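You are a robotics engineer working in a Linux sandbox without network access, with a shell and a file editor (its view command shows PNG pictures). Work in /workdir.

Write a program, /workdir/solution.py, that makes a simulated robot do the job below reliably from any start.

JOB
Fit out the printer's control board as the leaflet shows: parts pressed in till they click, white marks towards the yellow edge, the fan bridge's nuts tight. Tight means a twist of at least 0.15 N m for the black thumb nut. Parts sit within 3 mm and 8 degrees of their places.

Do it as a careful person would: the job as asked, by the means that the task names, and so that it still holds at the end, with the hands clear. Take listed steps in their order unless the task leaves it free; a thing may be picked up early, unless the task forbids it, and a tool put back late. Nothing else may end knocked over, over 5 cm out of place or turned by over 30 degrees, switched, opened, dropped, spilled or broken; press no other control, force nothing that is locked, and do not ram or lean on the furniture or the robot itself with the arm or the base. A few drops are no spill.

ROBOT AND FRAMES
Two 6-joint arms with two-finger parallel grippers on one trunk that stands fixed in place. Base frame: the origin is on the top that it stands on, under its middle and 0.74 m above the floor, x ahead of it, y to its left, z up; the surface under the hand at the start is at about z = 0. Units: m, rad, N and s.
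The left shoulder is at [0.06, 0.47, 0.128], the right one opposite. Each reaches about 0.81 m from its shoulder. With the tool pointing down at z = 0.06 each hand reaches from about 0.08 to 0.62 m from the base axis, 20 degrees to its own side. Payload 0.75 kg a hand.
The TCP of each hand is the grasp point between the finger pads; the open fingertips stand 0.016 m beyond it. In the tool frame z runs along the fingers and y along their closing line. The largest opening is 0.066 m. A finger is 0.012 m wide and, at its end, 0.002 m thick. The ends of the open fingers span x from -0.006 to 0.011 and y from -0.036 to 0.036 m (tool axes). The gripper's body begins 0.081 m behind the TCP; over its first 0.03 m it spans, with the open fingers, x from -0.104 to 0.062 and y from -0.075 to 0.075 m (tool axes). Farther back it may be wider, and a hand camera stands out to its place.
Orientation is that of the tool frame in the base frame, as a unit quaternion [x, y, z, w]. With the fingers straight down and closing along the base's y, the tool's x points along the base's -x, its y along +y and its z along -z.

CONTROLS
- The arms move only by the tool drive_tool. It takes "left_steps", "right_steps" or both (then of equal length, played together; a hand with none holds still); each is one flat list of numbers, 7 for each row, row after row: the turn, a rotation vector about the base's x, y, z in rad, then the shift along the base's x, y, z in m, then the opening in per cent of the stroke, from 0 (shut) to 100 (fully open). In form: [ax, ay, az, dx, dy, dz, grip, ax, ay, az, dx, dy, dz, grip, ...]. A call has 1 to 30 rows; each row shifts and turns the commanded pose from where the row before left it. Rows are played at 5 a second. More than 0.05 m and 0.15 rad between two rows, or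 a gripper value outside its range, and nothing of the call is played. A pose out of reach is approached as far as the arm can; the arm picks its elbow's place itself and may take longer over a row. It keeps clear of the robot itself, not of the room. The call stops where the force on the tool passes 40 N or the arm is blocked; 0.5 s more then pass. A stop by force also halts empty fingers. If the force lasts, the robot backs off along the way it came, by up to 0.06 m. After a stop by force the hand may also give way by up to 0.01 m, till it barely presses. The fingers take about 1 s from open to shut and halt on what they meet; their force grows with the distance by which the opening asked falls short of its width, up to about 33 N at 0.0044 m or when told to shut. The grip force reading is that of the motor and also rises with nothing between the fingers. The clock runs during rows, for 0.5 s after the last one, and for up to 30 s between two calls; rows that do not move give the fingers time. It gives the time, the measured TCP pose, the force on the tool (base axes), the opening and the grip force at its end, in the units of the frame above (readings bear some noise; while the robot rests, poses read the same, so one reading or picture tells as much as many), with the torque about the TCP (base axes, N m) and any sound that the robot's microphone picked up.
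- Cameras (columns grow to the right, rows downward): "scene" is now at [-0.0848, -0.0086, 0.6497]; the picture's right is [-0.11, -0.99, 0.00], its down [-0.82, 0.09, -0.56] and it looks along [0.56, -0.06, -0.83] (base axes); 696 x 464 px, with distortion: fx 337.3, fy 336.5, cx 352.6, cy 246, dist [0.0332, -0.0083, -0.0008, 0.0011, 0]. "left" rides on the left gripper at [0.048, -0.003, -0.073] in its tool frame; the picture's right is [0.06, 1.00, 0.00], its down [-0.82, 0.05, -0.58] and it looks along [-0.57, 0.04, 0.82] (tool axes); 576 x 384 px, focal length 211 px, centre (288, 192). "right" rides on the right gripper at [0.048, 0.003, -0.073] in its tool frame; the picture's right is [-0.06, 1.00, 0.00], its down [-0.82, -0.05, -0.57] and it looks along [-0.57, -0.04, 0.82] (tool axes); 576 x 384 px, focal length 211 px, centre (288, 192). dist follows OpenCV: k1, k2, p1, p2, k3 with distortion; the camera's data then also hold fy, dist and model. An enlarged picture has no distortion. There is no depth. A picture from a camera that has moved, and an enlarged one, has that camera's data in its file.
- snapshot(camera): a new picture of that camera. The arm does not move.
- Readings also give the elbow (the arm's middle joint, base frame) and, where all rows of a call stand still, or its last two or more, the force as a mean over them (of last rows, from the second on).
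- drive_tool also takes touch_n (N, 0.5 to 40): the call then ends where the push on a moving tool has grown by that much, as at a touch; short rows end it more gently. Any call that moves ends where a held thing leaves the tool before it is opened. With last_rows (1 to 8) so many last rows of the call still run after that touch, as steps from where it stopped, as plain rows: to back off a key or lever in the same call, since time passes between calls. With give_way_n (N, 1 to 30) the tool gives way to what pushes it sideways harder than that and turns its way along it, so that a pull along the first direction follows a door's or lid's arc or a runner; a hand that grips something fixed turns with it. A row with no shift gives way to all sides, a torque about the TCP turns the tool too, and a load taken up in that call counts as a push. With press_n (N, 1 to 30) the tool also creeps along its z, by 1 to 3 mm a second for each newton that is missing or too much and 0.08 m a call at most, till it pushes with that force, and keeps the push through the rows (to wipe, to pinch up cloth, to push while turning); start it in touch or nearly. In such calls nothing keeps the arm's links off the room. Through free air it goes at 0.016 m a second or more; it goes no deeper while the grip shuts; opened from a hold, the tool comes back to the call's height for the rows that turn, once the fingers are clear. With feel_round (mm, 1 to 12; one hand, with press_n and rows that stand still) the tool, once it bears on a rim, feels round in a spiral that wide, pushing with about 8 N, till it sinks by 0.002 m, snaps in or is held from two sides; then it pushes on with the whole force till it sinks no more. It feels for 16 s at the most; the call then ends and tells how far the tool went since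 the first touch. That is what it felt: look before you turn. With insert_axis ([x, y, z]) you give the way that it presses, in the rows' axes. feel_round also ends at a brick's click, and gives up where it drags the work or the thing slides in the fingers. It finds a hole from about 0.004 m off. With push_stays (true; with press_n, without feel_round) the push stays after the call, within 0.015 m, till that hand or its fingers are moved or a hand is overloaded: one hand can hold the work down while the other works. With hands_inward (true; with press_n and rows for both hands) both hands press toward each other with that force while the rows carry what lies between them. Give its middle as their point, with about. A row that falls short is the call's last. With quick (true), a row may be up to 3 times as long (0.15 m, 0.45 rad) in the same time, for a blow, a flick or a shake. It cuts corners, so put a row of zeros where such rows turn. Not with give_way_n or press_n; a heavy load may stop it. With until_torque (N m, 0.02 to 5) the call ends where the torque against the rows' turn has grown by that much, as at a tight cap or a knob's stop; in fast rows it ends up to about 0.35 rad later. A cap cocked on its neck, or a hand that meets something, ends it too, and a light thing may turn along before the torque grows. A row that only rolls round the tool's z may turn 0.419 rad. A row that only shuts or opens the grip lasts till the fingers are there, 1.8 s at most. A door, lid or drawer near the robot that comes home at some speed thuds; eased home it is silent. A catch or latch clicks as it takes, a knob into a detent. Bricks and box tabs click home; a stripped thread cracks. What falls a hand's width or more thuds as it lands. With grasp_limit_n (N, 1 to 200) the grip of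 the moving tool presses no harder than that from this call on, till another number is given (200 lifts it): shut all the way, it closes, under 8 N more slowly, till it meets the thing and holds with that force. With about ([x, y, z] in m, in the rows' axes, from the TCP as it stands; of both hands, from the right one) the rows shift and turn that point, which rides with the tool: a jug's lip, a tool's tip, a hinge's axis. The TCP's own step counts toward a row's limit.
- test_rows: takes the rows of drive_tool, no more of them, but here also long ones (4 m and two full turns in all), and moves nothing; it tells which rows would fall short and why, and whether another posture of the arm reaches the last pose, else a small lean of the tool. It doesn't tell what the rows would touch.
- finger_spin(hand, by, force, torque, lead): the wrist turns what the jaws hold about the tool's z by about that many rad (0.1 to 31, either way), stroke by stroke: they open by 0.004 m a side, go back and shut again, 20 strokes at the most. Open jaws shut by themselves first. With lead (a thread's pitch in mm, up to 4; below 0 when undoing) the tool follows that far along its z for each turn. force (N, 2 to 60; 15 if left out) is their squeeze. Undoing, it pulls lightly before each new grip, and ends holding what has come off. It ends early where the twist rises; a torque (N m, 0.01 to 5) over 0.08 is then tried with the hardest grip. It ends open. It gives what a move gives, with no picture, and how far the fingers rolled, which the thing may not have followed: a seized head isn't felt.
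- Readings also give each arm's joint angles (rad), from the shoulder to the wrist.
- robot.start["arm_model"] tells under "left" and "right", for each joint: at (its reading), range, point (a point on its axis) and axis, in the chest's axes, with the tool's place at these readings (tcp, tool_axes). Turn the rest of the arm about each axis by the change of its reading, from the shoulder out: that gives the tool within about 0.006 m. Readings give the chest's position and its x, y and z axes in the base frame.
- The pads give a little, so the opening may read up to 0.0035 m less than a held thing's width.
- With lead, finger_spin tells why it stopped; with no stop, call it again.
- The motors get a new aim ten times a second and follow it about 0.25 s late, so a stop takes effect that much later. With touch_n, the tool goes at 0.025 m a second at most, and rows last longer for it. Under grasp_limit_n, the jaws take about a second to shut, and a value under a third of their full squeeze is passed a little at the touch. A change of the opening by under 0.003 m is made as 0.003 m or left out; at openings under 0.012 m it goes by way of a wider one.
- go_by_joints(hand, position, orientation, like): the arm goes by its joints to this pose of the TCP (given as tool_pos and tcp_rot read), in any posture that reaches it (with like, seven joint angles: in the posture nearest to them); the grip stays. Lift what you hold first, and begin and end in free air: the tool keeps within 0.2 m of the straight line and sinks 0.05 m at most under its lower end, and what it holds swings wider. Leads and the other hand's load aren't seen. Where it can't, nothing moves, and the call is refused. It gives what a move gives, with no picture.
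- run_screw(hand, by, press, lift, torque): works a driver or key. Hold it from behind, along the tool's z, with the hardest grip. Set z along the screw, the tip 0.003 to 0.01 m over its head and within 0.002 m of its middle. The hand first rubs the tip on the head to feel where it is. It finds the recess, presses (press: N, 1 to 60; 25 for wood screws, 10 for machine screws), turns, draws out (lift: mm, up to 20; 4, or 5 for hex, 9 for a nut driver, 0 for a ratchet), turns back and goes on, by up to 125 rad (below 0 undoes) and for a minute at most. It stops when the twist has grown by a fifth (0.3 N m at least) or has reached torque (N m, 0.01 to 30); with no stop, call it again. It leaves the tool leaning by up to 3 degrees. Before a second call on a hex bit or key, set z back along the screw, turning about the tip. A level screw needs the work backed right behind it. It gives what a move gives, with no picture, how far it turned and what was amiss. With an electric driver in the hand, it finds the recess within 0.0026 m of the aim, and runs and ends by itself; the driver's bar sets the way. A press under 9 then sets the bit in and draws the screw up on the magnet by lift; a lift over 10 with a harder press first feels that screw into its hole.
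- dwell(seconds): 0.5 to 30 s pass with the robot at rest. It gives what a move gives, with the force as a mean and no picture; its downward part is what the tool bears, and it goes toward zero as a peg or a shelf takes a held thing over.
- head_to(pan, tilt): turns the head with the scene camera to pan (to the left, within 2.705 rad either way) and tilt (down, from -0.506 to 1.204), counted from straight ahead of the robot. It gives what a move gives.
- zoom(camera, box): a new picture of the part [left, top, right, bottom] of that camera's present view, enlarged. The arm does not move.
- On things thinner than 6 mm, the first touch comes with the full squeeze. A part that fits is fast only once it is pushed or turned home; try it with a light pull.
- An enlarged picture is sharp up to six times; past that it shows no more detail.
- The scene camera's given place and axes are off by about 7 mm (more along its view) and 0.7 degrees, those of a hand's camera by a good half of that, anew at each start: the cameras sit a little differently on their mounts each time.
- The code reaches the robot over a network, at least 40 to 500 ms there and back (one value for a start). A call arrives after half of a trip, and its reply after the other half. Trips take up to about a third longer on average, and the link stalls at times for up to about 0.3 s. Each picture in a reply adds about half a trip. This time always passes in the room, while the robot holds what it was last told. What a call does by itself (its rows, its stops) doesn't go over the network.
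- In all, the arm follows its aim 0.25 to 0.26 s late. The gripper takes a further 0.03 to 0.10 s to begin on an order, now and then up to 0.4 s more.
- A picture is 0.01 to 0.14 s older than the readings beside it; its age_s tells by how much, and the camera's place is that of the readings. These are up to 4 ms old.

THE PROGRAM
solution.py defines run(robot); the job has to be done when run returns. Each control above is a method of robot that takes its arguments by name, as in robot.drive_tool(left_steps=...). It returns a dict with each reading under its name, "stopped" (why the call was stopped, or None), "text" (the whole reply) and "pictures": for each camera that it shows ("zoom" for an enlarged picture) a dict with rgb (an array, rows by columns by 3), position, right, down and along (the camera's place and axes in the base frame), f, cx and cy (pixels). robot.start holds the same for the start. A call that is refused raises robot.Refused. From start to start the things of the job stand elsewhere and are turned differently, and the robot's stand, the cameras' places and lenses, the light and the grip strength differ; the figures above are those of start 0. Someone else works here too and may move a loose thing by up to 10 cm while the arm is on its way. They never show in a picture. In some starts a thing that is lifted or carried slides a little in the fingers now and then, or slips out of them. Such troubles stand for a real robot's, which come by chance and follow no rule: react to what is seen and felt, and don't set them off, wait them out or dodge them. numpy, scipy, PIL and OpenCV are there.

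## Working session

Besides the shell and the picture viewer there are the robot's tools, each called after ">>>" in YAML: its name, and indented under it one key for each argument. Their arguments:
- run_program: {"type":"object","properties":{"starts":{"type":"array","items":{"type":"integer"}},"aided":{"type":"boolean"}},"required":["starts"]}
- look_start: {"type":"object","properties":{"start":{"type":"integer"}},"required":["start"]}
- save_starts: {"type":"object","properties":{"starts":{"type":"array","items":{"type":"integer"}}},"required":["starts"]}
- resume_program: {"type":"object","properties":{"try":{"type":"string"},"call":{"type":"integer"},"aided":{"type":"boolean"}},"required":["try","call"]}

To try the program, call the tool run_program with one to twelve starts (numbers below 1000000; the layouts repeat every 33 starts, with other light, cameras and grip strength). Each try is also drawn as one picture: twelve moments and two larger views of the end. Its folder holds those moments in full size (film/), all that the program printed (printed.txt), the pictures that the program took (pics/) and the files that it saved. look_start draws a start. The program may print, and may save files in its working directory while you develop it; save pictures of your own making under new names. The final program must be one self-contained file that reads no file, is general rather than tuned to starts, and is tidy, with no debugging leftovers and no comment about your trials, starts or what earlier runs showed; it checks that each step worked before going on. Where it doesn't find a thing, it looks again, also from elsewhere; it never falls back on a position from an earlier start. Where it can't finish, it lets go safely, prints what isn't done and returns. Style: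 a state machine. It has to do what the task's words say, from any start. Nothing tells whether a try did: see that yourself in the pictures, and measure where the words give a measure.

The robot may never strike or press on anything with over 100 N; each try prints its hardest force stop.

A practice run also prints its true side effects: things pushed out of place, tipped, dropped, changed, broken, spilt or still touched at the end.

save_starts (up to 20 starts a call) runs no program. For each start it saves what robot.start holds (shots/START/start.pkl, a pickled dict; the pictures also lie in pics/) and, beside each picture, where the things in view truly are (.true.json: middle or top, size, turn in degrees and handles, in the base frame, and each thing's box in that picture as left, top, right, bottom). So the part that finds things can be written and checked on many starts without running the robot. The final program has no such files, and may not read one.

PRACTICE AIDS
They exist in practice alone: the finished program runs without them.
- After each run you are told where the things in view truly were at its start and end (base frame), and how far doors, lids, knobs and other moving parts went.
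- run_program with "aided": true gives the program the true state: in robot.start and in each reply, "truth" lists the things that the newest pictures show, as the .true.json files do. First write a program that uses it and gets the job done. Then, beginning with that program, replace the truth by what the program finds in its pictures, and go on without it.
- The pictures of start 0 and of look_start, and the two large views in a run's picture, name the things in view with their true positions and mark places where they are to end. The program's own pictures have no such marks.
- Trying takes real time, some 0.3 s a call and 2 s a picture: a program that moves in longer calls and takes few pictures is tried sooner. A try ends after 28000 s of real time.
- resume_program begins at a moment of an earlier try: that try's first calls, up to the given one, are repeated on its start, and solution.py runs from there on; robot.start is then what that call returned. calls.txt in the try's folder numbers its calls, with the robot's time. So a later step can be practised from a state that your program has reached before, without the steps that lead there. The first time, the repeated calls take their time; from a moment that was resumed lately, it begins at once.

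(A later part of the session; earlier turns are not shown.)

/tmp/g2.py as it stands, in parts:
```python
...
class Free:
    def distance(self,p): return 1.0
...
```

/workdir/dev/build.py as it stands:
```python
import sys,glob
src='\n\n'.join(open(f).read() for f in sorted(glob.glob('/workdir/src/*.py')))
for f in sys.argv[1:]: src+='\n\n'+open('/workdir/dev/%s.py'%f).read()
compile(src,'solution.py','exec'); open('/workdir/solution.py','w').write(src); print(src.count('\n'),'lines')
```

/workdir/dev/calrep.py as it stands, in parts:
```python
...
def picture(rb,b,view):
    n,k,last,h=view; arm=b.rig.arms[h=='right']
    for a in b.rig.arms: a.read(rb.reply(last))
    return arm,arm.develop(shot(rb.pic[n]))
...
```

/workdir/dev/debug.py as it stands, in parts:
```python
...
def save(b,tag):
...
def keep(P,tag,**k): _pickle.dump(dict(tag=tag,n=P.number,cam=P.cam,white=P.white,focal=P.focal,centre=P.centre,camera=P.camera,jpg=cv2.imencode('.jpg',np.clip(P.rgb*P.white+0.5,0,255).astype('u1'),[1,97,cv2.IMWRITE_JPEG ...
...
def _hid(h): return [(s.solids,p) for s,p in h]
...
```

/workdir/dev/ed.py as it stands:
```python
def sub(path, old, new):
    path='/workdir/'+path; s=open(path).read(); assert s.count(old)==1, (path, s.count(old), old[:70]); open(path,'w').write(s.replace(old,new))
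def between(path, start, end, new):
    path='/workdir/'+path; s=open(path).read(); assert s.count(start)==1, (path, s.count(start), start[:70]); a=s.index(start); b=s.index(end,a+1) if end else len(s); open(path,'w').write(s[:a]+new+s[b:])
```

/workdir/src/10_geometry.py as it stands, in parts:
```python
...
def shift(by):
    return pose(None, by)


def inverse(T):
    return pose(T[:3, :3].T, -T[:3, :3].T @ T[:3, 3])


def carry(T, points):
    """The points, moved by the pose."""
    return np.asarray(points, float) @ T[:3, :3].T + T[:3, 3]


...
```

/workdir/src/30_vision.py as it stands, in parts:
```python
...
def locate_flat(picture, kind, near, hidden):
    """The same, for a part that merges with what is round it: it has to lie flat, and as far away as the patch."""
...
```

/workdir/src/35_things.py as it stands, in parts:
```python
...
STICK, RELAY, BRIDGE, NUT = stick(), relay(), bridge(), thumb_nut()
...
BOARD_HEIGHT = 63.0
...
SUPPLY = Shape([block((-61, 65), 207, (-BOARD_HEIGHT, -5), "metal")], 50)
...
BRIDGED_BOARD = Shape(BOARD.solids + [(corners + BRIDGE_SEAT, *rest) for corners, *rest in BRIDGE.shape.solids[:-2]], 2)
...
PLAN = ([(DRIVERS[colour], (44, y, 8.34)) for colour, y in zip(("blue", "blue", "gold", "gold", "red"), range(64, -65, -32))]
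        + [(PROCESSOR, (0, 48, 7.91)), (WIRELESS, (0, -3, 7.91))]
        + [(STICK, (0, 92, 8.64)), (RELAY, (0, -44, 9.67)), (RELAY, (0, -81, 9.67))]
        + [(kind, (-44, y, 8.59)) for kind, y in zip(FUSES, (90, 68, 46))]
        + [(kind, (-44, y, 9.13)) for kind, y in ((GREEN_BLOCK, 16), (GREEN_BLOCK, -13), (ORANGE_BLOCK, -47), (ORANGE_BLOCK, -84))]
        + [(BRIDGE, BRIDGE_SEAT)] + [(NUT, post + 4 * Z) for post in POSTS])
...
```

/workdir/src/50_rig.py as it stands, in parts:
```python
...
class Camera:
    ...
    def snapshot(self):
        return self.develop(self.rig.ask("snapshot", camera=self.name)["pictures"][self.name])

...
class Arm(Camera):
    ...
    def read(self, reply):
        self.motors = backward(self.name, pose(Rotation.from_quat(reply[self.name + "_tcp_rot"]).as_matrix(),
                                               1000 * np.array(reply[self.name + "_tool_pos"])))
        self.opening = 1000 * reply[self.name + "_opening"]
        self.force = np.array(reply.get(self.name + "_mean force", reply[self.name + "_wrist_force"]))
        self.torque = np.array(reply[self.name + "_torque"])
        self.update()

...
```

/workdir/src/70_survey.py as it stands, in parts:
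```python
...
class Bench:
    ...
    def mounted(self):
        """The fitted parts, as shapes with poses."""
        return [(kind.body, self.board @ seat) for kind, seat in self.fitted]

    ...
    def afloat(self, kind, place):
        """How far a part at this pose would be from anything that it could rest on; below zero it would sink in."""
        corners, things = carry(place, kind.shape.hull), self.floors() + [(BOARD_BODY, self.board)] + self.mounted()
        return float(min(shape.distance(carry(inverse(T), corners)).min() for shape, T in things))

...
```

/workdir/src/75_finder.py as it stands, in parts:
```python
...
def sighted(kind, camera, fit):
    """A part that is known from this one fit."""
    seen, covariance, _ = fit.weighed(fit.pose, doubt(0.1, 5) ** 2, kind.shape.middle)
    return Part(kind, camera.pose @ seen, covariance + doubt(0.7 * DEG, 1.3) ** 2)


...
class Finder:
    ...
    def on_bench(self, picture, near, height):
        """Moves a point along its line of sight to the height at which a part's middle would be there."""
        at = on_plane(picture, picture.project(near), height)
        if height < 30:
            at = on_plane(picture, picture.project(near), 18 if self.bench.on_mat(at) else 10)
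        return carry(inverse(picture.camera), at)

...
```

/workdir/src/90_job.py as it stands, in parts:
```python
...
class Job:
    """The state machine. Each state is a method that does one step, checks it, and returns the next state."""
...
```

```bash
cd /workdir && cat > /tmp/e1.py <<'EOF'
exec(open('/workdir/dev/ed.py').read())
between('src/75_finder.py','        for kind, fit in sorted(fits, key=lambda pair: -pair[1].score):\n            middle = carry(arm.pose @ fit.pose','    def on_bench(',
'''        fits = [(kind, fit) for kind, fit in fits if fit.good and self.could_lie(kind, arm, fit)]
        in_shade = SUPPLY.distance(carry(inverse(bench.board) @ arm.pose, near)) < 35 and at[2] < BOARD_HEIGHT - 10
        if not fits and in_shade and kinds[0].colour == "black" and area > 600:
            fits = [(kind, locate_flat(picture, kind, near, hidden)) for kind in kinds]
            fits = [(kind, fit) for kind, fit in fits if fit.edges > (0.38 if kind is NUT else 0.6) and fit.colour > 0.95
                    and fit.score > 200 and self.could_lie(kind, arm, fit)]
        if not fits:
            return None, None
        kind, fit = max(fits, key=lambda pair: pair[1].score)
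        return sighted(kind, arm, fit), fit

    def could_lie(self, kind, arm, fit):
        """Whether a fit shows enough of a part, resting on something, and not one that is fitted already."""
        place = arm.pose @ fit.pose
        middle = carry(place, kind.shape.middle)
        return (fit.score > 60 and fit.seen > 2.5 * kind.shape.radius and -12 < self.bench.afloat(kind, place) < 8
                and all(shape.distance(carry(inverse(T), middle)) > 1 for shape, T in self.bench.mounted()))

''')
EOF
python3 /tmp/e1.py; sed -n 1,98p src/70_survey.py; awk '$1>1660 && $1<1705' runs/047_start213/calls.txt | cut -c1-40 | tr '\n' ';'; cat dev/x7.py; cat dev/debug.py
```

```text
# ---------------------------------------------------------------------------------------------
# Looking at the bench
# ---------------------------------------------------------------------------------------------

MAT_COLOUR = np.array([0.64, 0.71, 0.77])
BOARD_JITTER = np.array([0, 0, 1.2 * DEG, 1.5, 1.5, 0])  # by so much the board may seem to move from one look to the next


def in_view(camera, things):
    """Shapes with poses in the base frame, as poses in a camera's frame."""
    return [(shape, inverse(camera.pose) @ place) for shape, place in things]


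def around(point, reach):
    """Corners of a flat box about a point."""
    return point + reach * np.array(list(itertools.product((-1, 1), (-1, 1), (-0.6, 0.6))))


@dataclass(eq=False)
class Part:
    kind: Kind
    place: np.ndarray       # its pose in the base frame or, while it is held, in the tool's
    covariance: np.ndarray  # of that pose, in its own axes about its middle
    holder: Arm = None
    sure: float = 0.0       # evidence that it is this way round, and not flipped

    @property
    def pose(self):
        return self.place if self.holder is None else self.holder.tool @ self.place

    @pose.setter
    def pose(self, value):
        self.place = value if self.holder is None else inverse(self.holder.tool) @ value

    @property
    def middle(self):
        return carry(self.pose, self.kind.shape.middle)

    @property
    def swing(self):
        """Its move, in its own axes, when it swings by one rad between the fingers that hold it."""
        tool = inverse(self.place)
        move = np.r_[tool[:3, 1], np.cross(tool[:3, 1], self.kind.shape.middle - carry(tool, TIP - 3 * Z))]
        return move * (self.holder is not None)

    def loosen(self, angle, distance):
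        """Allows for its having moved by so much."""
        self.covariance = self.covariance + doubt(angle, distance) ** 2

    def turn(self, by):
        """Takes it to be turned in a way that leaves it looking much the same."""
        self.place, self.covariance = self.place @ by, twice(by).T @ self.covariance @ twice(by)

    def pinch(self, arm, place):
        """An arm has taken it; the fingers have centred it and turned it into their line."""
        kept = twice(place).T @ np.diag([0, 1, 0, 1, 0, 1]) @ twice(place)
        self.place, self.covariance, self.holder, arm.load = place, kept @ self.covariance @ kept.T, arm, self
        self.loosen(2 * DEG, 0.5)


class Bench:
    """What is known of the board and of the parts about it."""

    def __init__(self, robot):
        self.rig = Rig(robot)
        self.room = Room(self.rig)
        self.calibration = None
        self.mat = self.leaflet = None  # their poses; the mat's frame is the board's where that first stood
        self.parts = []     # loose and held parts that have been recognised
        self.fitted = []    # kinds, with their poses in the board's frame
        self.spots = []     # patches that have not been looked at closely

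    @property
    def board(self):
        return self.calibration.board

    @property
    def looks(self):
        """The board's model; the bridge counts as a part of it once it is fitted."""
        return BRIDGED_BOARD if any(kind is BRIDGE for kind, _ in self.fitted) else BOARD

    def mounted(self):
        """The fitted parts, as shapes with poses."""
        return [(kind.body, self.board @ seat) for kind, seat in self.fitted]

    def covers(self, camera, subject=None, astray=np.eye(4)):
        """What may hide a part from a camera or, with no part given, the board. The other hand may be `astray`."""
        things = [(shape, place if arm is camera else astray @ place) for arm in self.rig.arms for shape, place in arm.fingers()]
        things += [(shape, place) for shape, place in self.mounted() if subject is not None or shape is not BRIDGE.body]
        things += [(PALM, arm.tool) for arm in self.rig.arms if arm is not camera]
        things += [(part.kind.body, part.pose) for part in self.parts if part is not subject and part.holder is not None]
        if subject is not None and self.calibration is not None:
            things += [(BOARD_BODY, self.board @ shift(-1.5 * Z)), (HOLDERS, self.mat)]
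        return in_view(camera, things)

    def floors(self):
        return [(TABLE, self.mat @ shift(-BOARD_HEIGHT * Z)), (MAT, self.mat)]

1661 2648.1 s zoom;1662 2648.3 s zoom;1663 2652.4 s drive_tool;1664 2652.6 s zoom;1665 2652.8 s zoom;1666 2660.1 s drive_tool;1667 2661.1 s drive_tool;1668 2666.2 s drive_tool;1669 2666.4 s zoom;1670 2666.7 s zoom;1671 2671.1 s drive_tool;1672 2671.3 s zoom;1673 2671.6 s zoom;1674 2674.3 s drive_tool;1675 2674.5 s zoom;1676 2674.7 s zoom;1677 2678.9 s drive_tool;1678 2679.0 s zoom;1679 2679.3 s zoom;1680 2685.6 s drive_tool;1681 2689.5 s drive_tool;1682 2689.7 s snapshot;1683 2694.1 s drive_tool;1684 2694.2 s zoom;1685 2694.5 s zoom;1686 2699.3 s drive_tool;1687 2699.5 s zoom;1688 2699.7 s zoom;1689 2701.8 s drive_tool;1690 2702.0 s zoom;1691 2702.2 s zoom;1692 2706.2 s drive_tool;1693 2706.4 s zoom;1694 2706.8 s zoom;1695 2709.4 s drive_tool;1696 2709.7 s zoom;1697 2709.9 s zoom;1698 2713.3 s drive_tool;1699 2713.5 s zoom;1700 2713.8 s zoom;1701 2717.4 s drive_tool;1702 2717.5 s snapshot;1703 2722.1 s drive_tool;1704 2722.3 s zoom;def run(robot):
    job=Job(robot); job.MOST_FAILURES=5; DEADLINE[0]=900
    job.todo=[PLAN[k] for k in (17,18,19)]
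    job.run(job.clear_view)
# development aids, appended to the program
import pickle as _pickle, time as _time, sys as _sys
_sys.path.insert(0,'/workdir/dev')
np.set_printoptions(precision=2,suppress=True,linewidth=170)
_LOG=open('log.txt','w',buffering=1); _CLOCK=[0.0,0]
_VERBOSE=[False]; _LAST=[]; _PIC=[]
def say(*a): print('[%4.0f #%d]'%tuple(_CLOCK),*a,file=_LOG)
def _wrap(cls,name,after=None,before=None):
    f=getattr(cls,name)
    def g(self,*a,**k):
        if before: before(self,*a,**k)
        r=f(self,*a,**k)
        if after: after(r,self,*a,**k)
        return r
    setattr(cls,name,g)
def _called(r,self,control,**k):
    _CLOCK[0]=r['clock']; _CLOCK[1]+=1
    if 'truth' in r: TRUTH[:]=r['truth']
    extra=[l for l in r['text'].split('\n') if not l.startswith(('clock','left_','right_','chest','head pan','left joints','right joints','truth','stops so far'))]
    if r['stopped'] or extra: say('   reply',control,r['stopped'],' | '.join(extra)[:400])
    _pickle.dump(dict(n=_CLOCK[1],control=control,args=k,clock=r['clock'],stopped=r['stopped'],arms={a.name:dict(motors=a.motors,joints=a.joints,aim=a.aim,tool=a.tool,force=a.force,torque=np.array(r[a.name+'_torque']),opening=a.opening) for a in self.arms}),_CALLS); _CALLS.flush()
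TRUTH=[]; _CALLS=open('calls.pkl','wb')
_wrap(Rig,'call',_called)
_wrap(Rig,'ask',lambda r,s,c,**k: c in('zoom','snapshot') and 'heard' in r['text'] and say('   reply',c,[l for l in r['text'].split('\n') if 'heard' in l]))
_SNAPS=[0]; _wrap(Rig,'ask',lambda r,s,c,**k: _SNAPS.__setitem__(0,_SNAPS[0]+sum(l.count('snap')-l.count('pop') for l in re.findall('heard.*',r['text']))))
def _developed(P,self,shot):
    _CLOCK[1]+=1; P.number=_CLOCK[1]; P.white=self.white; P.cam=self.name; _PIC[:]=[P]
_wrap(Camera,'develop',_developed)
def _name(shape):
    for k,v in globals().items():
        for o in (v.values() if isinstance(v,dict) else v if isinstance(v,list) else [v]):
            if o is shape: return k
            if isinstance(o,Kind) and o.shape is shape: return o.name
    return 'other'
def _tracked(fit,self,T,spread,pivot=None,*a,**k):
    P=self.picture; pv=self.shape.middle if pivot is None else pivot; g=twice(T).T@gap(T,fit.pose,pv); sd=np.sqrt(np.diag(fit.covariance))
    if _VERBOSE[0]: say('   track',getattr(P,'cam',''),getattr(P,'number',''),_name(self.shape),'e %.2f c %.2f seen %.0f'%(fit.edges,fit.colour,fit.seen),'moved',g[:3]/DEG,g[3:],'sd',sd[:3]/DEG,sd[3:])
    _LAST[:]=[fit,self]
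_wrap(Matcher,'track',_tracked)
# state saving for resumed runs
def _known():
    out={}
    for k,v in globals().items():
        for n,o in (v.items() if isinstance(v,dict) else enumerate(v) if isinstance(v,list) else [(None,v)]):
            if k.startswith('_'): continue
            if isinstance(o,(Kind,Shape)): out[(k,n)]=o
            if isinstance(o,Kind):
                for j,g in enumerate(o.grips): out[(k,n,j)]=g
    for k,v in globals().items():
        if isinstance(v,type) and v.__module__==Shape.__module__ : out[('class',k)]=v
    return out
def save(b,tag):
    known={id(o):k for k,o in _known().items()}; rb=(b.bench if hasattr(b,'bench') else b).rig.robot; known[id(rb)]='robot'
    class Pk(_pickle.Pickler):
        def persistent_id(self,o): return known.get(id(o))
        def reducer_override(self,o):
            if isinstance(o,Picture): return (type(o),(o.rgb[:1,:1],o.focal,o.centre,o.camera),{'size':o.size})
            if isinstance(o,Planner): return (type(o),(o.bench,o.kind,o.seat[:3,3]))
            return NotImplemented
    with open('state_%s.pkl'%tag,'wb') as f: Pk(f).dump((b,SAG,list(_CLOCK),list(TRUTH)))
    say('saved',tag)
def load(robot,path):
    known=_known(); known['robot']=robot
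    class Up(_pickle.Unpickler):
        def persistent_load(self,k): return known[k]
    b,sag,clock,truth=Up(open('/workdir/runs/'+path,'rb')).load(); SAG[:]=sag; _CLOCK[:]=clock; TRUTH[:]=truth
    for a in getattr(b,'rig').arms:
        if not hasattr(a,'command'): a.command=forward(a.name,a.motors)[:3,:3]
    return b
_PICS=open('pics.pkl','wb')
def keep(P,tag,**k): _pickle.dump(dict(tag=tag,n=P.number,cam=P.cam,white=P.white,focal=P.focal,centre=P.centre,camera=P.camera,jpg=cv2.imencode('.jpg',np.clip(P.rgb*P.white+0.5,0,255).astype('u1'),[1,97,cv2.IMWRITE_JPEG_SAMPLING_FACTOR,cv2.IMWRITE_JPEG_SAMPLING_FACTOR_444])[1],**k),_PICS); _PICS.flush()
def report(b):
    c=b.calibration; sd=np.sqrt(np.diag(c.covariance)); u=np.r_[[1/DEG]*3,1,1,1]
    say('board',c.board[:3,3],turn_vector(c.board[:3,:3])/DEG,'sd',sd[c.slots['board']]*u)
    for a in b.rig.arms: say(a.name,a.offsets/DEG,'sd',sd[c.slots[a.name+' joints']]/DEG,'mount',a.mount[:3,3],'sd',sd[c.slots[a.name]]*u,a.white)

def _hid(h): return [(s.solids,p) for s,p in h]
def _watch(f):
    def g(self,camera,part,angle,distance,picture=None,astray=np.eye(4)):
        before=part.pose; cov=part.covariance; fits=[]; tr=Matcher.track
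        def t(m,*a,**k): r=tr(m,*a,**k); fits.append(r); return r
        Matcher.track=t
        try: r=f(self,camera,part,angle,distance,picture,astray)
        finally: Matcher.track=tr
        fit=min(fits,key=lambda q:np.abs(camera.pose@q.pose-part.pose).sum()); P=picture or _PIC[0]; flip=angle_between(before,part.pose)>2.5 and part.kind.flip is not None
        b=before@part.kind.flip if flip else before; m=part.kind.shape.middle; ray=unit(part.middle-camera.pose[:3,3]); own=ray@part.pose[:3,:3]
        d=gap(b,part.pose if r else camera.pose@fit.pose,m); raw=gap(part.pose,camera.pose@fit.pose,m)
        say('  watch',camera.name,part.kind.name,'OK' if r else 'BAD','e %.2f c %.2f seen %.0f sure %.0f'%(fit.edges,fit.colour,fit.seen,part.sure),'FLIP'*flip,'turned %.1f side %.1f depth %.1f (raw %+.1f %.1fdeg) sd %.1f'%(norm(d[:3])/DEG,norm(d[3:]-ray*(d[3:]@ray)),d[3:]@ray,raw[3:]@ray,norm(raw[:3])/DEG,np.sqrt(own@part.covariance[3:,3:]@own)))
        keep(P,'watch' if r else 'BAD',T=inverse(camera.pose)@part.pose if r else fit.pose,kind=part.kind.name,prior=inverse(camera.pose)@before,cov=cov,doubt=(angle,distance),hidden=_hid(self.covers(camera,part,astray)))
        return r
    return g
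Bench.watch=_watch(Bench.watch)
def _ground(f):
    def g(self,part):
        h=self.height(part); f(self,part); say('  afloat %.1f -> %.1f'%(h,self.height(part)))
    return g
Bench.ground=_ground(Bench.ground)
def _compared(r,s,part,taker):
    fit,m=_LAST; E=inverse(part.holder.pose)@taker.tool; d=gap(np.eye(4),inverse(E)@fit.pose,TIP)
    say('  hands e %.2f seen %.0f'%(fit.edges,fit.seen),d[:3]/DEG,d[3:],'sd',np.sqrt(np.diag(fit.covariance))[3:]); keep(m.picture,'hands',T=fit.pose,prior=E,opening=taker.opening,kind='hand',hidden=_hid(m.hidden))
_wrap(Bench,'compare_hands',_compared)
_wrap(Calibration,'surprise',lambda r,s,c,fit,p:say('  board view',c.name,'e %.2f c %.2f seen %.0f surprise %.1f'%(fit.edges,fit.colour,fit.seen,r)))
def _locate(f):
    def g(picture,kind,near,hidden):
        fit=f(picture,kind,near,hidden); T=picture.camera@fit.pose
        say('  locate',kind.name,'e %.2f c %.2f seen %.0f score %.0f'%(fit.edges,fit.colour,fit.seen,fit.score),carry(T,kind.shape.middle),'tilt %.0f'%(np.arccos(T[2,2])/DEG))
        keep(picture,'locate' if fit.good else 'no',T=fit.pose,kind=kind.name,near=near,hidden=_hid(hidden)); return fit
    return g
locate=_locate(locate)
def _state(name):
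    f=getattr(Job,name)
    def g(self):
        if name=='begin_part': save(self,str(len(self.bench.fitted)))
        if name in ('insert','lay_bridge','start_nut','tighten'): save(self,name+str(len(self.bench.fitted)))
        say('STATE',name,self.todo[0][0].name if self.todo else '','cpu %.0f'%_time.process_time())
        try: return f(self)
        except Trouble as t: say('TROUBLE',t); raise
        except FAULTS: import traceback; say('TROUBLE FAULT',traceback.format_exc()); print('FAULT'); raise
    g.__name__=name; setattr(Job,name,g)
for _n in 'calibrate locate_bridge begin_part find pick inspect hand_over insert release check press recover give_up finish lay_bridge check_bridge start_nut screw tighten check_nut check_again put_down'.split():
    if hasattr(Job,_n): _state(_n)
_wrap(Finder,'examine',before=lambda s,spot:say(' examine',spot))
_wrap(Finder,'examine_bridge',lambda r,s,spot:(say(' bridge',spot,'e %.2f c %.2f'%(_LAST[0].edges,_LAST[0].colour),r and r.middle),keep(_PIC[0],'bridge',T=inverse(_PIC[0].camera)@r.pose if r else _LAST[0].pose,kind=BRIDGE.name)))
_wrap(Finder,'look_around',lambda r,s,t:(say(' look around',t),keep(_PIC[0],'around')))
_wrap(Finder,'survey',lambda r,s:say(' survey',' '.join('%s(%.0f,%.0f):%.0f'%(q.colour,*q.at[:2],q.area) for q in s.bench.spots)))
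_COST=[0]; _wrap(Planner,'onward',lambda r,*a:_COST.__setitem__(0,r[0]))
def _g(g): return 'None' if g is None else 'z %s y %s tip %s w %.1f c %.2f'%(g.tool[:3,2],g.tool[:3,1],carry(g.tool,TIP),g.width,g.cost)
_wrap(Planner,'first_grasp',lambda r,s,part:say(' first grasp',r[0].name,_g(r[1]),'lean %.0f slant %.0f'%(lean(part.pose@r[1].tool)/DEG,r[1].slant/DEG)))
_wrap(Job,'inspect',lambda r,s:say(' next grasp (%.1f)'%_COST[0],_g(s.grasp),'| held',_g(s.planner.hold(s.part)[0])))
Job.inspect.__name__='inspect'
_wrap(Planner,'meeting',lambda r,s,part,g:say(' meeting',forward(part.holder.name,r)[:3,3],r))
_wrap(Rig,'set_grip',lambda r,s,arm,o,**k:say('  grip',arm.name,'%.1f -> %.1f'%(o,arm.opening)))
_wrap(Rig,'settle',lambda r,s,arm,goal,across=0,along=0,tries=0,points=(TIP,):say('  settled',r,twice(goal).T@gap(goal,arm.tool,np.mean(points,0))*np.r_[[1/DEG]*3,1,1,1]))
_SOCKET=[]
def _sighted(S,s,*a):
    _SOCKET[:]=[S,s]; t,a=s.offset(S); fit=_LAST[0]; d=gap(s.bench.board@s.seat,S)
    say('  sight e %.2f seen %.0f'%(fit.edges,fit.seen),'board off',d[:3]/DEG,d[3:],'=> turn',t/DEG,'end',a); keep(_LAST[1].picture,'board',T=fit.pose,kind='board',hidden=_hid(_LAST[1].hidden))
_wrap(Job,'sight',_sighted)
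def _pushed(r,s,arm,point,forces,sways=None):
    e=''
    if _SOCKET and _SOCKET[1].part is not None and _SOCKET[1].part.holder is arm: t,a=_SOCKET[1].offset(_SOCKET[0]); e='turn %s end %s'%(t/DEG,a)
    say('  push %.0f'%norm(forces[-1]),'F',arm.force,e or carry(arm.tool,TIP),'open %.1f'%arm.opening)
_wrap(Rig,'push',_pushed)
_wrap(Job,'see_placed',lambda r,s,*a:say('  placed e %.2f'%_LAST[0].edges,s.offset(r)[0]/DEG,s.offset(r)[1],'board',s.bench.board[:2,3]))
_wrap(Rig,'roll',lambda r,s,arm,angle,*a,**k:say('  roll %.2f'%angle,r,'q6 %.2f T %.2f'%(arm.motors[5],arm.torque[2]),'F',arm.force,'tcp',arm.tool[:3,3],'lean %.1f'%(lean(arm.tool)/DEG),'elbow %.2f'%arm.joints[2]))
_TW=[0]; _wrap(Rig,'wind',lambda r,s,arm,a:say('  wobble %.1f'%(norm(arm.tool[:3,2]-_TW[0])/DEG)),lambda s,arm,a:_TW.__setitem__(0,arm.tool[:3,2]))
def _deadline(s,*a,**k):
    if _CLOCK[0]>DEADLINE[0]: raise SystemExit('deadline')
DEADLINE=[3600]; _wrap(Rig,'relax',before=_deadline); _wrap(Room,'travel',before=_deadline)
_wrap(Job,'lift_off',lambda r,s,rim,S:say('  lifted',r,s.offset(S)[1]))
_SEEN=[]; _wrap(Job,'see_socket',lambda r,*a:_SEEN.__setitem__(slice(None),[r]))
_wrap(Job,'has_risen',lambda r,s,S,h:say('  risen',r,'by %.1f of %.1f e %.2f'%((_SEEN[0]-S)[2,3],s.offset(S)[1][2],_LAST[0].edges)))
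_wrap(Job,'land',lambda r,s,*a:say('  landed'))
_wrap(Bench,'follow_board',lambda r,s:say('  board now',s.board[:3,3],turn_vector(s.board[:3,:3])/DEG))
_wrap(Job,'misfit',lambda r,s:say('  sits',r[:3]/DEG,r[3:]))
def verdict(job):
    rig=job.rig; P=rig.scene.close_up(carry(job.bench.board,BOARD.hull*1.2)); keep(P,'end'); r=rig.robot.snapshot(camera='scene'); T=r.get('truth')
    if T:
        T=T.get('things',T) if isinstance(T,dict) else T; B=[t for t in T if t['name']=='fan bridge'][0]; a=B['yaw']; a=(a+90+90)%180-90
        for t in T:
            d=spin(2,-a*DEG)@(1000*(np.array(t['centre'])-B['centre']))+(44,0,0); say('TRUE',t['name'],d.round(1),'yaw %.0f tilt %.0f'%((t['yaw']-a+180)%360-180,t.get('tilt',0)))
    import resource; say('END clicks',_SNAPS[0],'todo',len(job.todo),'cpu %.0f'%_time.process_time(),'mem',resource.getrusage(0).ru_maxrss//1024)
def run(robot):
    job=Job(robot); job.run(job.clear_view); verdict(job)
```

```bash
cd /tmp && python3 /workdir/dev/finalsheet.py 047 213; cat /workdir/dev/finalsheet.py | head -30
```

```text
import sys, glob, os
from PIL import Image, ImageDraw
run = sys.argv[1]
dirs = sorted(glob.glob(f'/workdir/runs/{run}_start*'))
if len(sys.argv) > 2: dirs = [d for d in dirs if d.split('start')[-1] in sys.argv[2:]]
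W, H = 400, 267
sheet = Image.new('RGB', (W*4, H*((len(dirs)+1)//2)))
for i, d in enumerate(dirs):
    f = sorted(glob.glob(d+'/film/*.png'))[-1]
    im = Image.open(f).convert('RGB')
    w, h = im.size
    im = im.crop((int(w*0.36), int(h*0.33), int(w*0.66), int(h*0.63))).resize((W, H), Image.LANCZOS)
    ImageDraw.Draw(im).text((3,3), os.path.basename(d), fill=(255,255,0))
    sheet.paste(im, ((i%2)*2*W, (i//2)*H))
    p = sorted(glob.glob(d+'/pics/*.png'), key=lambda s: int(os.path.basename(s).split('_')[0]))[-1]
    im = Image.open(p).convert('RGB'); im.thumbnail((W, H))
    sheet.paste(im, ((i%2)*2*W+W, (i//2)*H))
sheet.save('/workdir/v/a.png')
```

View /workdir/v/a.png

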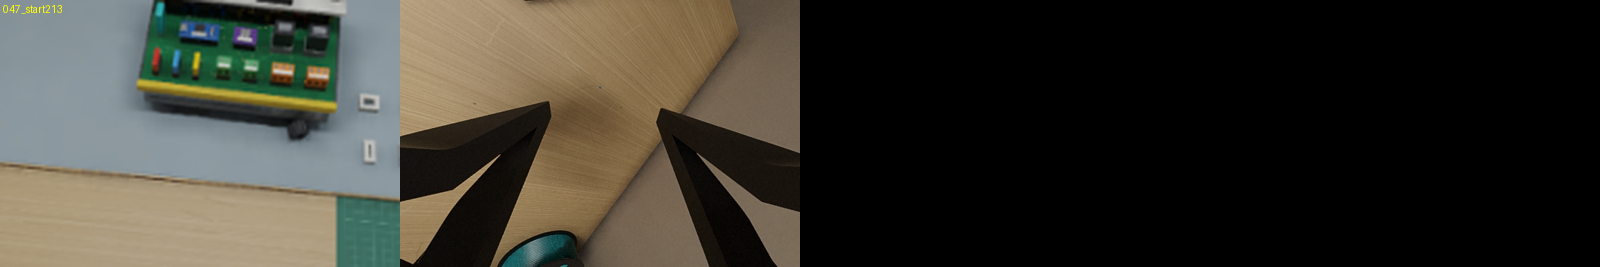

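```bash
cd /workdir && python3 - <<'EOF'
L=[l.split() for l in open('runs/047_start213/calls.txt') if l.split() and l.split()[0].isdigit()]
for i in range(1480,len(L)-8):
    if all(l[3]=='zoom' for l in L[i:i+8]) and L[i-1][3]!='zoom': print(L[i-1],L[i])
from PIL import Image
import glob
f=sorted(glob.glob('runs/047_start213/film/*.png'))[-1]
im=Image.open(f); w,h=im.size; im.crop((int(w*.38),int(h*.2),int(w*.66),int(h*.52))).resize((900,690),Image.LANCZOS).save('v/a.png')
EOF
head -3 runs/047_start213/calls.txt; sed -n 115,268p src/70_survey.py
```

```text
['1638', '2611.9', 's', 'drive_tool'] ['1639', '2612.0', 's', 'zoom']
['1862', '3046.7', 's', 'drive_tool'] ['1863', '3046.9', 's', 'zoom']
['2089', '3492.2', 's', 'drive_tool'] ['2090', '3492.3', 's', 'zoom']
['2286', '3858.9', 's', 'drive_tool'] ['2287', '3859.1', 's', 'zoom']
['2465', '4211.4', 's', 'drive_tool'] ['2466', '4211.6', 's', 'zoom']
1 2.4 s drive_tool
2 6.1 s drive_tool
3 6.2 s snapshot

    def make_way(self, arm):
        """Takes the other arm out of this one's way."""
        self.park(self.rig.other(arm))

    def balance(self, camera, picture):
        """Sets a camera's white from the mat beside the board."""
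        spots = np.array([(x, side * y, 8 - BOARD_HEIGHT) for x in range(-130, 131, 20) for y in range(150, 351, 20) for side in (-1, 1)])
        spots = carry(inverse(picture.camera) @ self.board, spots)
        u, v = picture.project(spots[picture.shows(spots)]).astype(int).T
        colours = cv2.blur(picture.rgb, (3, 3))[v, u]
        colours = colours[colours.sum(1) >= np.percentile(colours.sum(1), 50)] if len(colours) > 30 else []
        if len(colours):
            camera.white = camera.white * np.median(colours, 0) / MAT_COLOUR

    def spot_board(self):
        """Finds the board with the scene camera, among the green patches in view."""
        scene = self.rig.scene
        overview = scene.snapshot()
        green = (colour_maps(overview.rgb)[COLOURS.index("board")] > 0.5).astype("u1")
        _, _, stats, middles = cv2.connectedComponentsWithStats(cv2.morphologyEx(green, cv2.MORPH_CLOSE, np.ones((5, 5))))
        yellow = cv2.dilate(colour_maps(overview.rgb)[COLOURS.index("gold")], np.ones((5, 5)))
        patches = [(np.sum(yellow[top:top + height + 5, left:left + width] > 0.5) / area, middle)
                   for (left, top, width, height, area), middle in zip(stats[1:], middles[1:]) if area > 800]
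        for (_, middle), angle in itertools.product(sorted(patches, key=lambda patch: -patch[0])[:4], (0, -8 * DEG, 8 * DEG)):
            guess = pose(spin(2, angle), on_plane(overview, middle, BOARD_HEIGHT))
            picture = scene.close_up(carry(guess, BOARD.hull * 1.25))
            fit = Matcher(picture, BOARD, None).track(inverse(scene.pose) @ guess, doubt(0.04, 10), tries=5, enough=0.5)
            if fit.edges > 0.4:
                seen = scene.pose @ fit.pose
                return overview, fit, pose(spin(2, np.arctan2(seen[1, 0], seen[0, 0])), (*seen[:2, 3], BOARD_HEIGHT))
        raise Trouble("the board is not in view")

    def find_board(self):
        overview, fit, self.mat = self.spot_board()
        self.calibration = Calibration(self.rig, self.mat)
        self.calibration.see_board(self.rig.scene, fit, BOARD.middle)
        self.balance(self.rig.scene, overview)
        self.find_leaflet()

    def board_near(self, guess):
        """The best fit of the board, with what is on it, that the scene camera finds near a pose."""
        scene = self.rig.scene
        picture, expected = scene.close_up(carry(guess, BOARD.hull * 1.5)), inverse(scene.pose) @ guess

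        def fit_near(T, reach):
            hidden = [(kind.body, T @ seat) for kind, seat in self.fitted if kind is not BRIDGE]
            return Matcher(picture, self.looks, None, hidden).track(T, np.diag([0.004, 0.004, reach / 150, reach, reach, 2]), tries=4, enough=0.5)

        return max((fit_near(fit_near(expected, reach).pose, 1.5) for reach in (3, 8, 14, 20)), key=lambda fit: fit.score)

    def follow_board(self):
        """Looks whether the board has been shifted, and where to."""
        for arm in self.rig.arms:
            self.park(arm)
        scene, fit = self.rig.scene, self.board_near(self.board)
        if fit.edges < 0.35:
            fit = self.board_near(self.spot_board()[2])
        if fit.edges < 0.35:
            raise Trouble("the board is not in view")
        step = gap(self.board, scene.pose @ fit.pose) * (0, 0, 1, 1, 1, 0)
        if norm(step[3:]) > 2 or abs(step[2]) > 2 * DEG:
            self.calibration.board = nudge(step, self.board[:3, 3]) @ self.board
            self.calibration.allow_board_shift(20)
            self.calibration.see_board(scene, fit, BOARD.middle)
            self.room.furnish(self.board, self.mat, self.leaflet)

    def note_board(self, seen, pivot):
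        """Follows the board where the work on it has shifted it a little."""
        step = gap(self.board, seen, pivot) * (0, 0, 1, 1, 1, 0)
        step -= np.clip(step, -BOARD_JITTER, BOARD_JITTER) * 0.5
        if norm(step[3:]) > 1.2 or abs(step[2]) > 0.25 * DEG:
            self.calibration.board = nudge(step, carry(self.board, pivot)) @ self.board
            self.room.furnish(self.board, self.mat, self.leaflet)

    def find_leaflet(self):
        """Finds the foot of the leaflet, which stands behind the board."""
        picture = self.rig.scene.snapshot()
        grid = np.stack(np.meshgrid(np.arange(150.0, 330, 2), np.arange(-500.0, 500, 2), [-BOARD_HEIGHT]), -1)[:, :, 0]
        pixels = picture.project(carry(inverse(picture.camera) @ self.board, grid)).astype("f")
        _, saturation, value = cv2.split(cv2.cvtColor(cv2.remap(picture.rgb, pixels, None, cv2.INTER_LINEAR), cv2.COLOR_RGB2HSV))
        white = cv2.morphologyEx(((saturation < 0.14) & (value > 0.6)).astype("u1"), cv2.MORPH_OPEN, np.ones((3, 3)))
        count, labels, stats, _ = cv2.connectedComponentsWithStats(white)
        if count < 2 or stats[1:, 4].max() < 2000:
            raise Trouble("the leaflet is not in view")
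        sheet = grid[labels == 1 + stats[1:, 4].argmax()]
        foot = np.percentile(sheet[:, 0], 1)
        across = sheet[sheet[:, 0] < foot + 25, 1]
        self.leaflet = self.board @ shift((foot - 2, (across.min() + across.max()) / 2, -BOARD_HEIGHT))
        self.room.furnish(self.board, self.mat, self.leaflet)

    def see_board(self, arm):
        """Fits the board to a picture and learns from it. Says whether it was made out."""
        picture, spread = arm.close_up(carry(self.board, BOARD.hull * 1.15)), 1.5 * self.calibration.spread(arm, BOARD.middle)
        fit = Matcher(picture, BOARD, None, self.covers(arm)).track(inverse(arm.pose) @ self.board, spread, tries=5, enough=0.68)
        if fit.edges < 0.54 or fit.seen < 1500:
            return False
        if self.calibration.surprise(arm, fit, BOARD.middle) > 7:
            raise Trouble(f"the views of the {arm.name} camera do not agree")
        self.calibration.see_board(arm, fit, BOARD.middle)
        self.room.furnish(self.board, self.mat, self.leaflet)
        return True

    def see_fingers(self, arm):
        """Learns from the fingertips where the hand's camera sits."""
        tips, expected = finger_ends(arm.opening), inverse(arm.mount)
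        picture = arm.close_up(carry(arm.tool, [(x, y * (arm.opening / 2 + 18), z) for x, z in ((16, 20), (-10, -5)) for y in (-1, 1)]))
        fit = Matcher(picture, tips, carry(expected, TIP)).track(expected, doubt(0.008, 2.5), TIP, tries=4, enough=0.4)
        if fit.edges > 0.25:
            self.calibration.see_fingers(arm, fit)

    def viewpoints(self, arm, target, distances, count=600):
        """Random postures in which the hand's camera sees a point just above its fingers."""
        up, bearing = np.arcsin(RANDOM.uniform(np.sin(38 * DEG), 1, count)), RANDOM.uniform(-np.pi, np.pi, count)
        eyes = shift(target) @ np.tile(np.eye(4), (count, 1, 1))
        eyes[:, :3, :3] = spin(2, bearing) @ spin(1, np.pi / 2 + up) @ spin(2, RANDOM.uniform(-np.pi, np.pi, count))
        eyes[:, :3, 3] -= eyes[:, :3, 2] * RANDOM.uniform(*distances, (count, 1))
        tools = eyes @ pose(spin(0, -24 * DEG)) @ inverse(arm.mount)
        postures = backward(arm.name, tools)
        postures = postures[(leeway(postures) > 0.1) & (postures[:, 2] > 0.5) & (postures[:, 4] > 0.65)]
        postures = postures[self.room.clearance(arm, postures) > 25]
        eyes = (forward(arm.name, postures) @ arm.mount)[:, :3, 3]
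        blocked = sum(self.hides(target + (x, y, 0), eyes) for x in (-10, 0, 10) for y in (-10, 0, 10))
        return postures[blocked <= blocked.min(initial=9)]

    def hides(self, point, eyes):
        """For each of some eyes, whether one of the big things stands between it and a point."""
        hidden = np.zeros(len(eyes), bool)
        for shape, place in ((BOARD_BODY, self.board), (LEAFLET, self.leaflet), (BASES, np.eye(4))):
            start = carry(inverse(place), point)
            if shape.distance(start) > 0:
                hidden |= shape.cast(start, carry(inverse(place), eyes) - start)[0] < 1
        return hidden

    def calibrate(self, arm):
        """Looks at the board from several postures, first from afar, to learn how the arm truly stands."""
        arm.grip, seen = FULL_OPENING, 0
        for attempt in range(12):
            postures = self.viewpoints(arm, carry(self.board, 10 * Z), (170 if seen else 270, 420))
            postures = postures[np.argsort(np.abs(postures - arm.joints).max(1))[:60]]
            merit = [self.calibration.gain(arm, joints) - 0.5 * np.abs(joints - arm.joints).max() for joints in postures]
            self.room.travel(arm, postures[np.argmax(merit)])
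            if attempt == 0:
                self.balance(arm, arm.snapshot())
            seen += self.see_board(arm)
            if seen == 6:
                self.park(arm)
                for opening in (60, 22):
                    self.rig.set_grip(arm, opening)
                    self.see_fingers(arm)
                self.mat = self.board
                return
        raise Trouble(f"the {arm.name} camera does not find the board")
```

View /workdir/v/a.png

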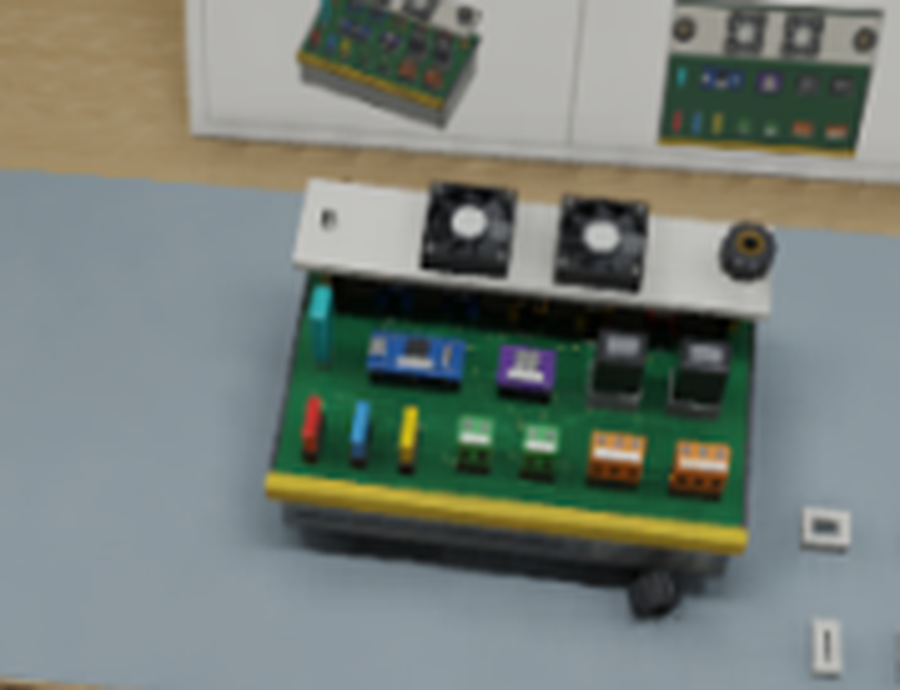

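```bash
cd /workdir && cat > dev/x9.py <<'EOF'
_lf=locate_flat
def locate_flat(picture,kind,near,hidden):
    fit=_lf(picture,kind,near,hidden); T=picture.camera@fit.pose
    say('  flat',kind.name,'e %.2f c %.2f seen %.0f score %.0f'%(fit.edges,fit.colour,fit.seen,fit.score),carry(T,kind.shape.middle),T[:3,2])
    keep(picture,'flat',T=fit.pose,kind=kind.name,near=near,hidden=_hid(hidden)); return fit
def run(robot):
    global BOARD
    BOARD=BRIDGED_BOARD
    job=Job(robot); job.MOST_FAILURES=6; DEADLINE[0]=robot.start['clock']+900
    job.todo=[PLAN[18]]
    job.bench.fitted=[(k,shift(p)) for k,p in PLAN[:18]+PLAN[19:]]
    Job.locate_bridge=lambda self:self.begin_part
    job.run(job.clear_view); say('END',len(job.todo))
EOF
python3 dev/build.py debug x9
```

```text
3267 lines
```

>>> resume_program:
  try: "047_start213"
  call: 1638

```text
start 213: the program crashed; ended at 2612 s after 0 calls; force stops 0; side effects: none; picture: runs/048_start213/film.png
truly, at the start (base frame, m): fan bridge middle [0.458, 0.308, 0.016], turned -95.0 degrees; blue driver module middle [0.391, 0.369, 0.016], turned 18.0 degrees; blue driver module middle [0.362, 0.306, 0.016], turned 162.0 degrees; gold driver module middle [0.298, 0.254, 0.016], turned -79.0 degrees; gold driver module middle [0.371, 0.226, 0.016], turned -15.0 degrees; red driver module middle [0.312, 0.179, 0.016], turned 13.0 degrees; processor module middle [0.3, 0.305, 0.015], turned -90.0 degrees; wireless module middle [0.318, 0.367, 0.015], turned 61.0 degrees; plug-in relay middle [0.223, 0.352, 0.016], turned -67.0 degrees; plug-in relay middle [0.144, 0.157, 0.008], turned 138.0 degrees; red fuse middle [0.342, -0.327, 0.011], turned -117.0 degrees; blue fuse middle [0.054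, -0.135, 0.003], turned 24.0 degrees; yellow fuse middle [0.334, -0.382, 0.003], turned -5.0 degrees; green terminal block middle [0.107, -0.167, 0.007], turned 47.0 degrees; green terminal block middle [0.161, -0.234, 0.007], turned -168.0 degrees; orange terminal block middle [0.315, -0.233, 0.015], turned 110.0 degrees
truly, at the end (base frame, m): fan bridge middle [0.379, -0.003, 0.104], turned 88.0 degrees; blue driver module middle [0.382, 0.061, 0.076], turned -92.0 degrees; blue driver module middle [0.38, 0.029, 0.076], turned -92.0 degrees; gold driver module middle [0.379, -0.003, 0.076], turned -92.0 degrees; gold driver module middle [0.378, -0.035, 0.076], turned -92.0 degrees; red driver module middle [0.377, -0.067, 0.076], turned -92.0 degrees; processor module middle [0.337, 0.047, 0.071], turned -92.0 degrees; wireless module middle [0.335, -0.004, 0.071], turned -92.0 degrees; plug-in relay middle [0.333, -0.046, 0.08], turned -92.0 degrees; plug-in relay middle [0.332, -0.083, 0.08], turned 88.0 degrees; red fuse middle [0.294, 0.09, 0.074], turned 88.0 degrees; blue fuse middle [0.294, 0.068, 0.074], turned 88.0 degrees; yellow fuse middle [0.293, 0.046, 0.074], turned -92.0 degrees; green terminal block middle [0.291, -0.013, 0.075], turned -92.0 degrees; green terminal block middle [0.292, 0.016, 0.075], turned -92.0 degrees; orange terminal block middle [0.29, -0.047, 0.075], turned -92.0 degrees
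Traceback (most recent call last):
  File "solution.py", line 3263, in run
    job=Job(robot); job.MOST_FAILURES=6; DEADLINE[0]=robot.start['clock']+900
  File "solution.py", line 2493, in __init__
    self.bench = Bench(robot)
                 ~~~~~^^^^^^^
  File "solution.py", line 1617, in __init__
    self.rig = Rig(robot)
               ~~~^^^^^^^
  File "solution.py", line 1130, in __init__
    self.arms = [Arm(self, "left"), Arm(self, "right")]
                 ~~~^^^^^^^^^^^^^^
  File "solution.py", line 1064, in __init__
    super().__init__(rig, name)
    ~~~~~~~~~~~~~~~~^^^^^^^^^^^
  File "solution.py", line 1028, in __init__
    shot = rig.robot.start["pictures"][name]
           ~~~~~~~~~~~~~~~~~~~~~~~~~~~^^^^^^
KeyError: 'left'
```

```bash
cd /workdir; grep -n "robot.start" src/*.py; sed -n 22,75p src/50_rig.py; sed -n 128,160p src/50_rig.py; ls shots | head -3
```

```text
src/50_rig.py:30:        shot = rig.robot.start["pictures"][name]
src/50_rig.py:68:        self.read(rig.robot.start)
SAG = np.zeros(6)  # rad that each joint gives per N m of load
GAINS = np.array([43.0, 265, 227, 10, 37, 10])  # N m that each motor pulls with per rad that it is off its aim


class Camera:
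    """Takes pictures. `mount` is its pose on whatever carries it."""

    def __init__(self, rig, name):
        shot = rig.robot.start["pictures"][name]
        self.rig, self.name = rig, name
        self.white = np.percentile(shot["rgb"].reshape(-1, 3), 98, axis=0)
        self.lens = Picture.of(shot, self.white)
        self.barrel = np.array(shot.get("dist", (0, 0))[:2], float)
        self.mount = self.given_mount = self.lens.camera

    @property
    def pose(self):
        return self.mount

    def snapshot(self):
        return self.develop(self.rig.ask("snapshot", camera=self.name)["pictures"][self.name])

    def close_up(self, points):
        """An enlarged picture that holds these points of the base frame."""
        seen = carry(inverse(self.pose), np.reshape(points, (-1, 3)))
        flat = seen[:, :2] / np.maximum(seen[:, 2:], 15)
        square = np.minimum((flat ** 2).sum(1, keepdims=True), 2)
        pixels = self.lens.focal * flat * (1 + self.barrel[0] * square + self.barrel[1] * square ** 2) + self.lens.centre
        size, low, high = self.lens.size, pixels.min(0), pixels.max(0)
        half = np.ceil(size[0] * np.clip(((high - low) / size).max(), 1 / 6, 1) / 6) * np.array([3, 2])
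        corner = np.round(np.clip((low + high) / 2, half, size - half) - half)
        box = [int(value) for value in (*corner, *(corner + 2 * half))]
        return self.develop(self.rig.ask("zoom", camera=self.name, box=box)["pictures"]["zoom"])

    def develop(self, shot):
        picture = Picture.of(shot, self.white)
        picture.camera = self.pose
        return picture


class Arm(Camera):
    """An arm with its camera. `motors` are its joints as read, `joints` as they truly stand."""

    def __init__(self, rig, name):
        super().__init__(rig, name)
        self.offsets = np.zeros(6)
        self.read(rig.robot.start)
        self.mount = self.given_mount = inverse(self.tool) @ self.mount
        self.aim = self.motors.copy()   # the joints that the motors pull towards
        self.command = DOWN             # the orientation that the rows have asked for so far
        self.grip = self.opening        # the opening asked for
        self.load = None                # the part that it holds, if any
        side = np.sign(SHOULDERS[name][1])
        self.home = backward(name, pose(DOWN, (300, side * 520, 250)))
    def __init__(self, robot):
        self.robot = robot
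        self.latched = False    # whether the part in work has clicked home, and has not popped out since
        self.mishap = False     # whether some other part has popped out
        self.arms = [Arm(self, "left"), Arm(self, "right")]
        self.scene = Camera(self, "scene")

    def other(self, arm):
        return self.arms[1 - self.arms.index(arm)]

    def ask(self, control, **arguments):
        """Calls a control, and listens for clicks."""
        try:
            reply = getattr(self.robot, control)(**arguments)
        except self.robot.Refused as refusal:
            raise Trouble(f"{control} was refused: {refusal}") from None
        for sound in re.findall("snap|pop", " ".join(re.findall("heard.*", reply["text"]))):
            self.mishap |= sound == "pop" and not self.latched
            self.latched = sound == "snap"
        return reply

    def call(self, control, **arguments):
        """Calls a control that moves the arms."""
        reply = self.ask(control, **arguments)
        for arm in self.arms:
            arm.read(reply)
        return reply

    def rows(self, arm, steps, **options):
        """Plays steps (turn, shift in mm) of one arm's aim, with its grip as set."""
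        grip = float(np.clip(100 * arm.grip / FULL_OPENING, 0, 100))
        flat = [float(value) for step in steps for value in (*step[:3], *(np.array(step[3:]) / 1000), grip)]
        reply = self.call("drive_tool", **{arm.name + "_steps": flat}, **options)
0
1
10
```

```bash
cd /workdir && python3 - <<'EOF'
s=open('dev/x9.py').read()
s=s.replace("    job=Job(robot); job.MOST","    robot.start['pictures']={c:robot.snapshot(camera=c)['pictures'][c] for c in ('left','right','scene')}\n    job=Job(robot); job.MOST")
open('dev/x9.py','w').write(s)
EOF
python3 dev/build.py debug x9
```

```text
3268 lines
```

>>> resume_program:
  try: "047_start213"
  call: 1638

```text
start 213: the program ran to its end; ended at 3116 s after 282 calls; force stops 0; side effects: none; picture: runs/049_start213/film.png
truly, at the start (base frame, m): fan bridge middle [0.458, 0.308, 0.016], turned -95.0 degrees; blue driver module middle [0.391, 0.369, 0.016], turned 18.0 degrees; blue driver module middle [0.362, 0.306, 0.016], turned 162.0 degrees; gold driver module middle [0.298, 0.254, 0.016], turned -79.0 degrees; gold driver module middle [0.371, 0.226, 0.016], turned -15.0 degrees; red driver module middle [0.312, 0.179, 0.016], turned 13.0 degrees; processor module middle [0.3, 0.305, 0.015], turned -90.0 degrees; wireless module middle [0.318, 0.367, 0.015], turned 61.0 degrees; plug-in relay middle [0.223, 0.352, 0.016], turned -67.0 degrees; plug-in relay middle [0.144, 0.157, 0.008], turned 138.0 degrees; red fuse middle [0.342, -0.327, 0.011], turned -117.0 degrees; blue fuse middle [0.054, -0.135, 0.003], turned 24.0 degrees; yellow fuse middle [0.334, -0.382, 0.003], turned -5.0 degrees; green terminal block middle [0.107, -0.167, 0.007], turned 47.0 degrees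; green terminal block middle [0.161, -0.234, 0.007], turned -168.0 degrees; orange terminal block middle [0.315, -0.233, 0.015], turned 110.0 degrees
truly, at the end (base frame, m): fan bridge middle [0.378, -0.002, 0.103], turned 88.0 degrees; processor module middle [0.336, 0.047, 0.071], turned -92.0 degrees; wireless module middle [0.334, -0.004, 0.071], turned -92.0 degrees; plug-in relay middle [0.333, -0.045, 0.08], turned -92.0 degrees; plug-in relay middle [0.332, -0.082, 0.08], turned 88.0 degrees; red fuse middle [0.293, 0.09, 0.074], turned 88.0 degrees; blue fuse middle [0.292, 0.068, 0.074], turned 88.0 degrees; yellow fuse middle [0.292, 0.046, 0.074], turned -92.0 degrees; green terminal block middle [0.29, -0.013, 0.075], turned -92.0 degrees; green terminal block middle [0.291, 0.016, 0.075], turned -92.0 degrees; orange terminal block middle [0.289, -0.047, 0.075], turned -92.0 degrees; orange terminal block middle [0.288, -0.083, 0.075], turned -91.0 degrees; firmware dongle middle [0.337, 0.091, 0.084], turned -92.0 degrees; black thumb nut middle [0.381, 0.093, 0.108], turned -57.0 degrees; black thumb nut middle [0.376, -0.097, 0.108], turned -62.0 degrees; yellow cloth middle [0.31, -0.631, 0.021], its own corners [[0.252, -0.695, 0.001], [0.227, -0.628, 0.001], [0.382, -0.64, 0.001], [0.358, -0.745, 0.002]], 24% lying open
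```

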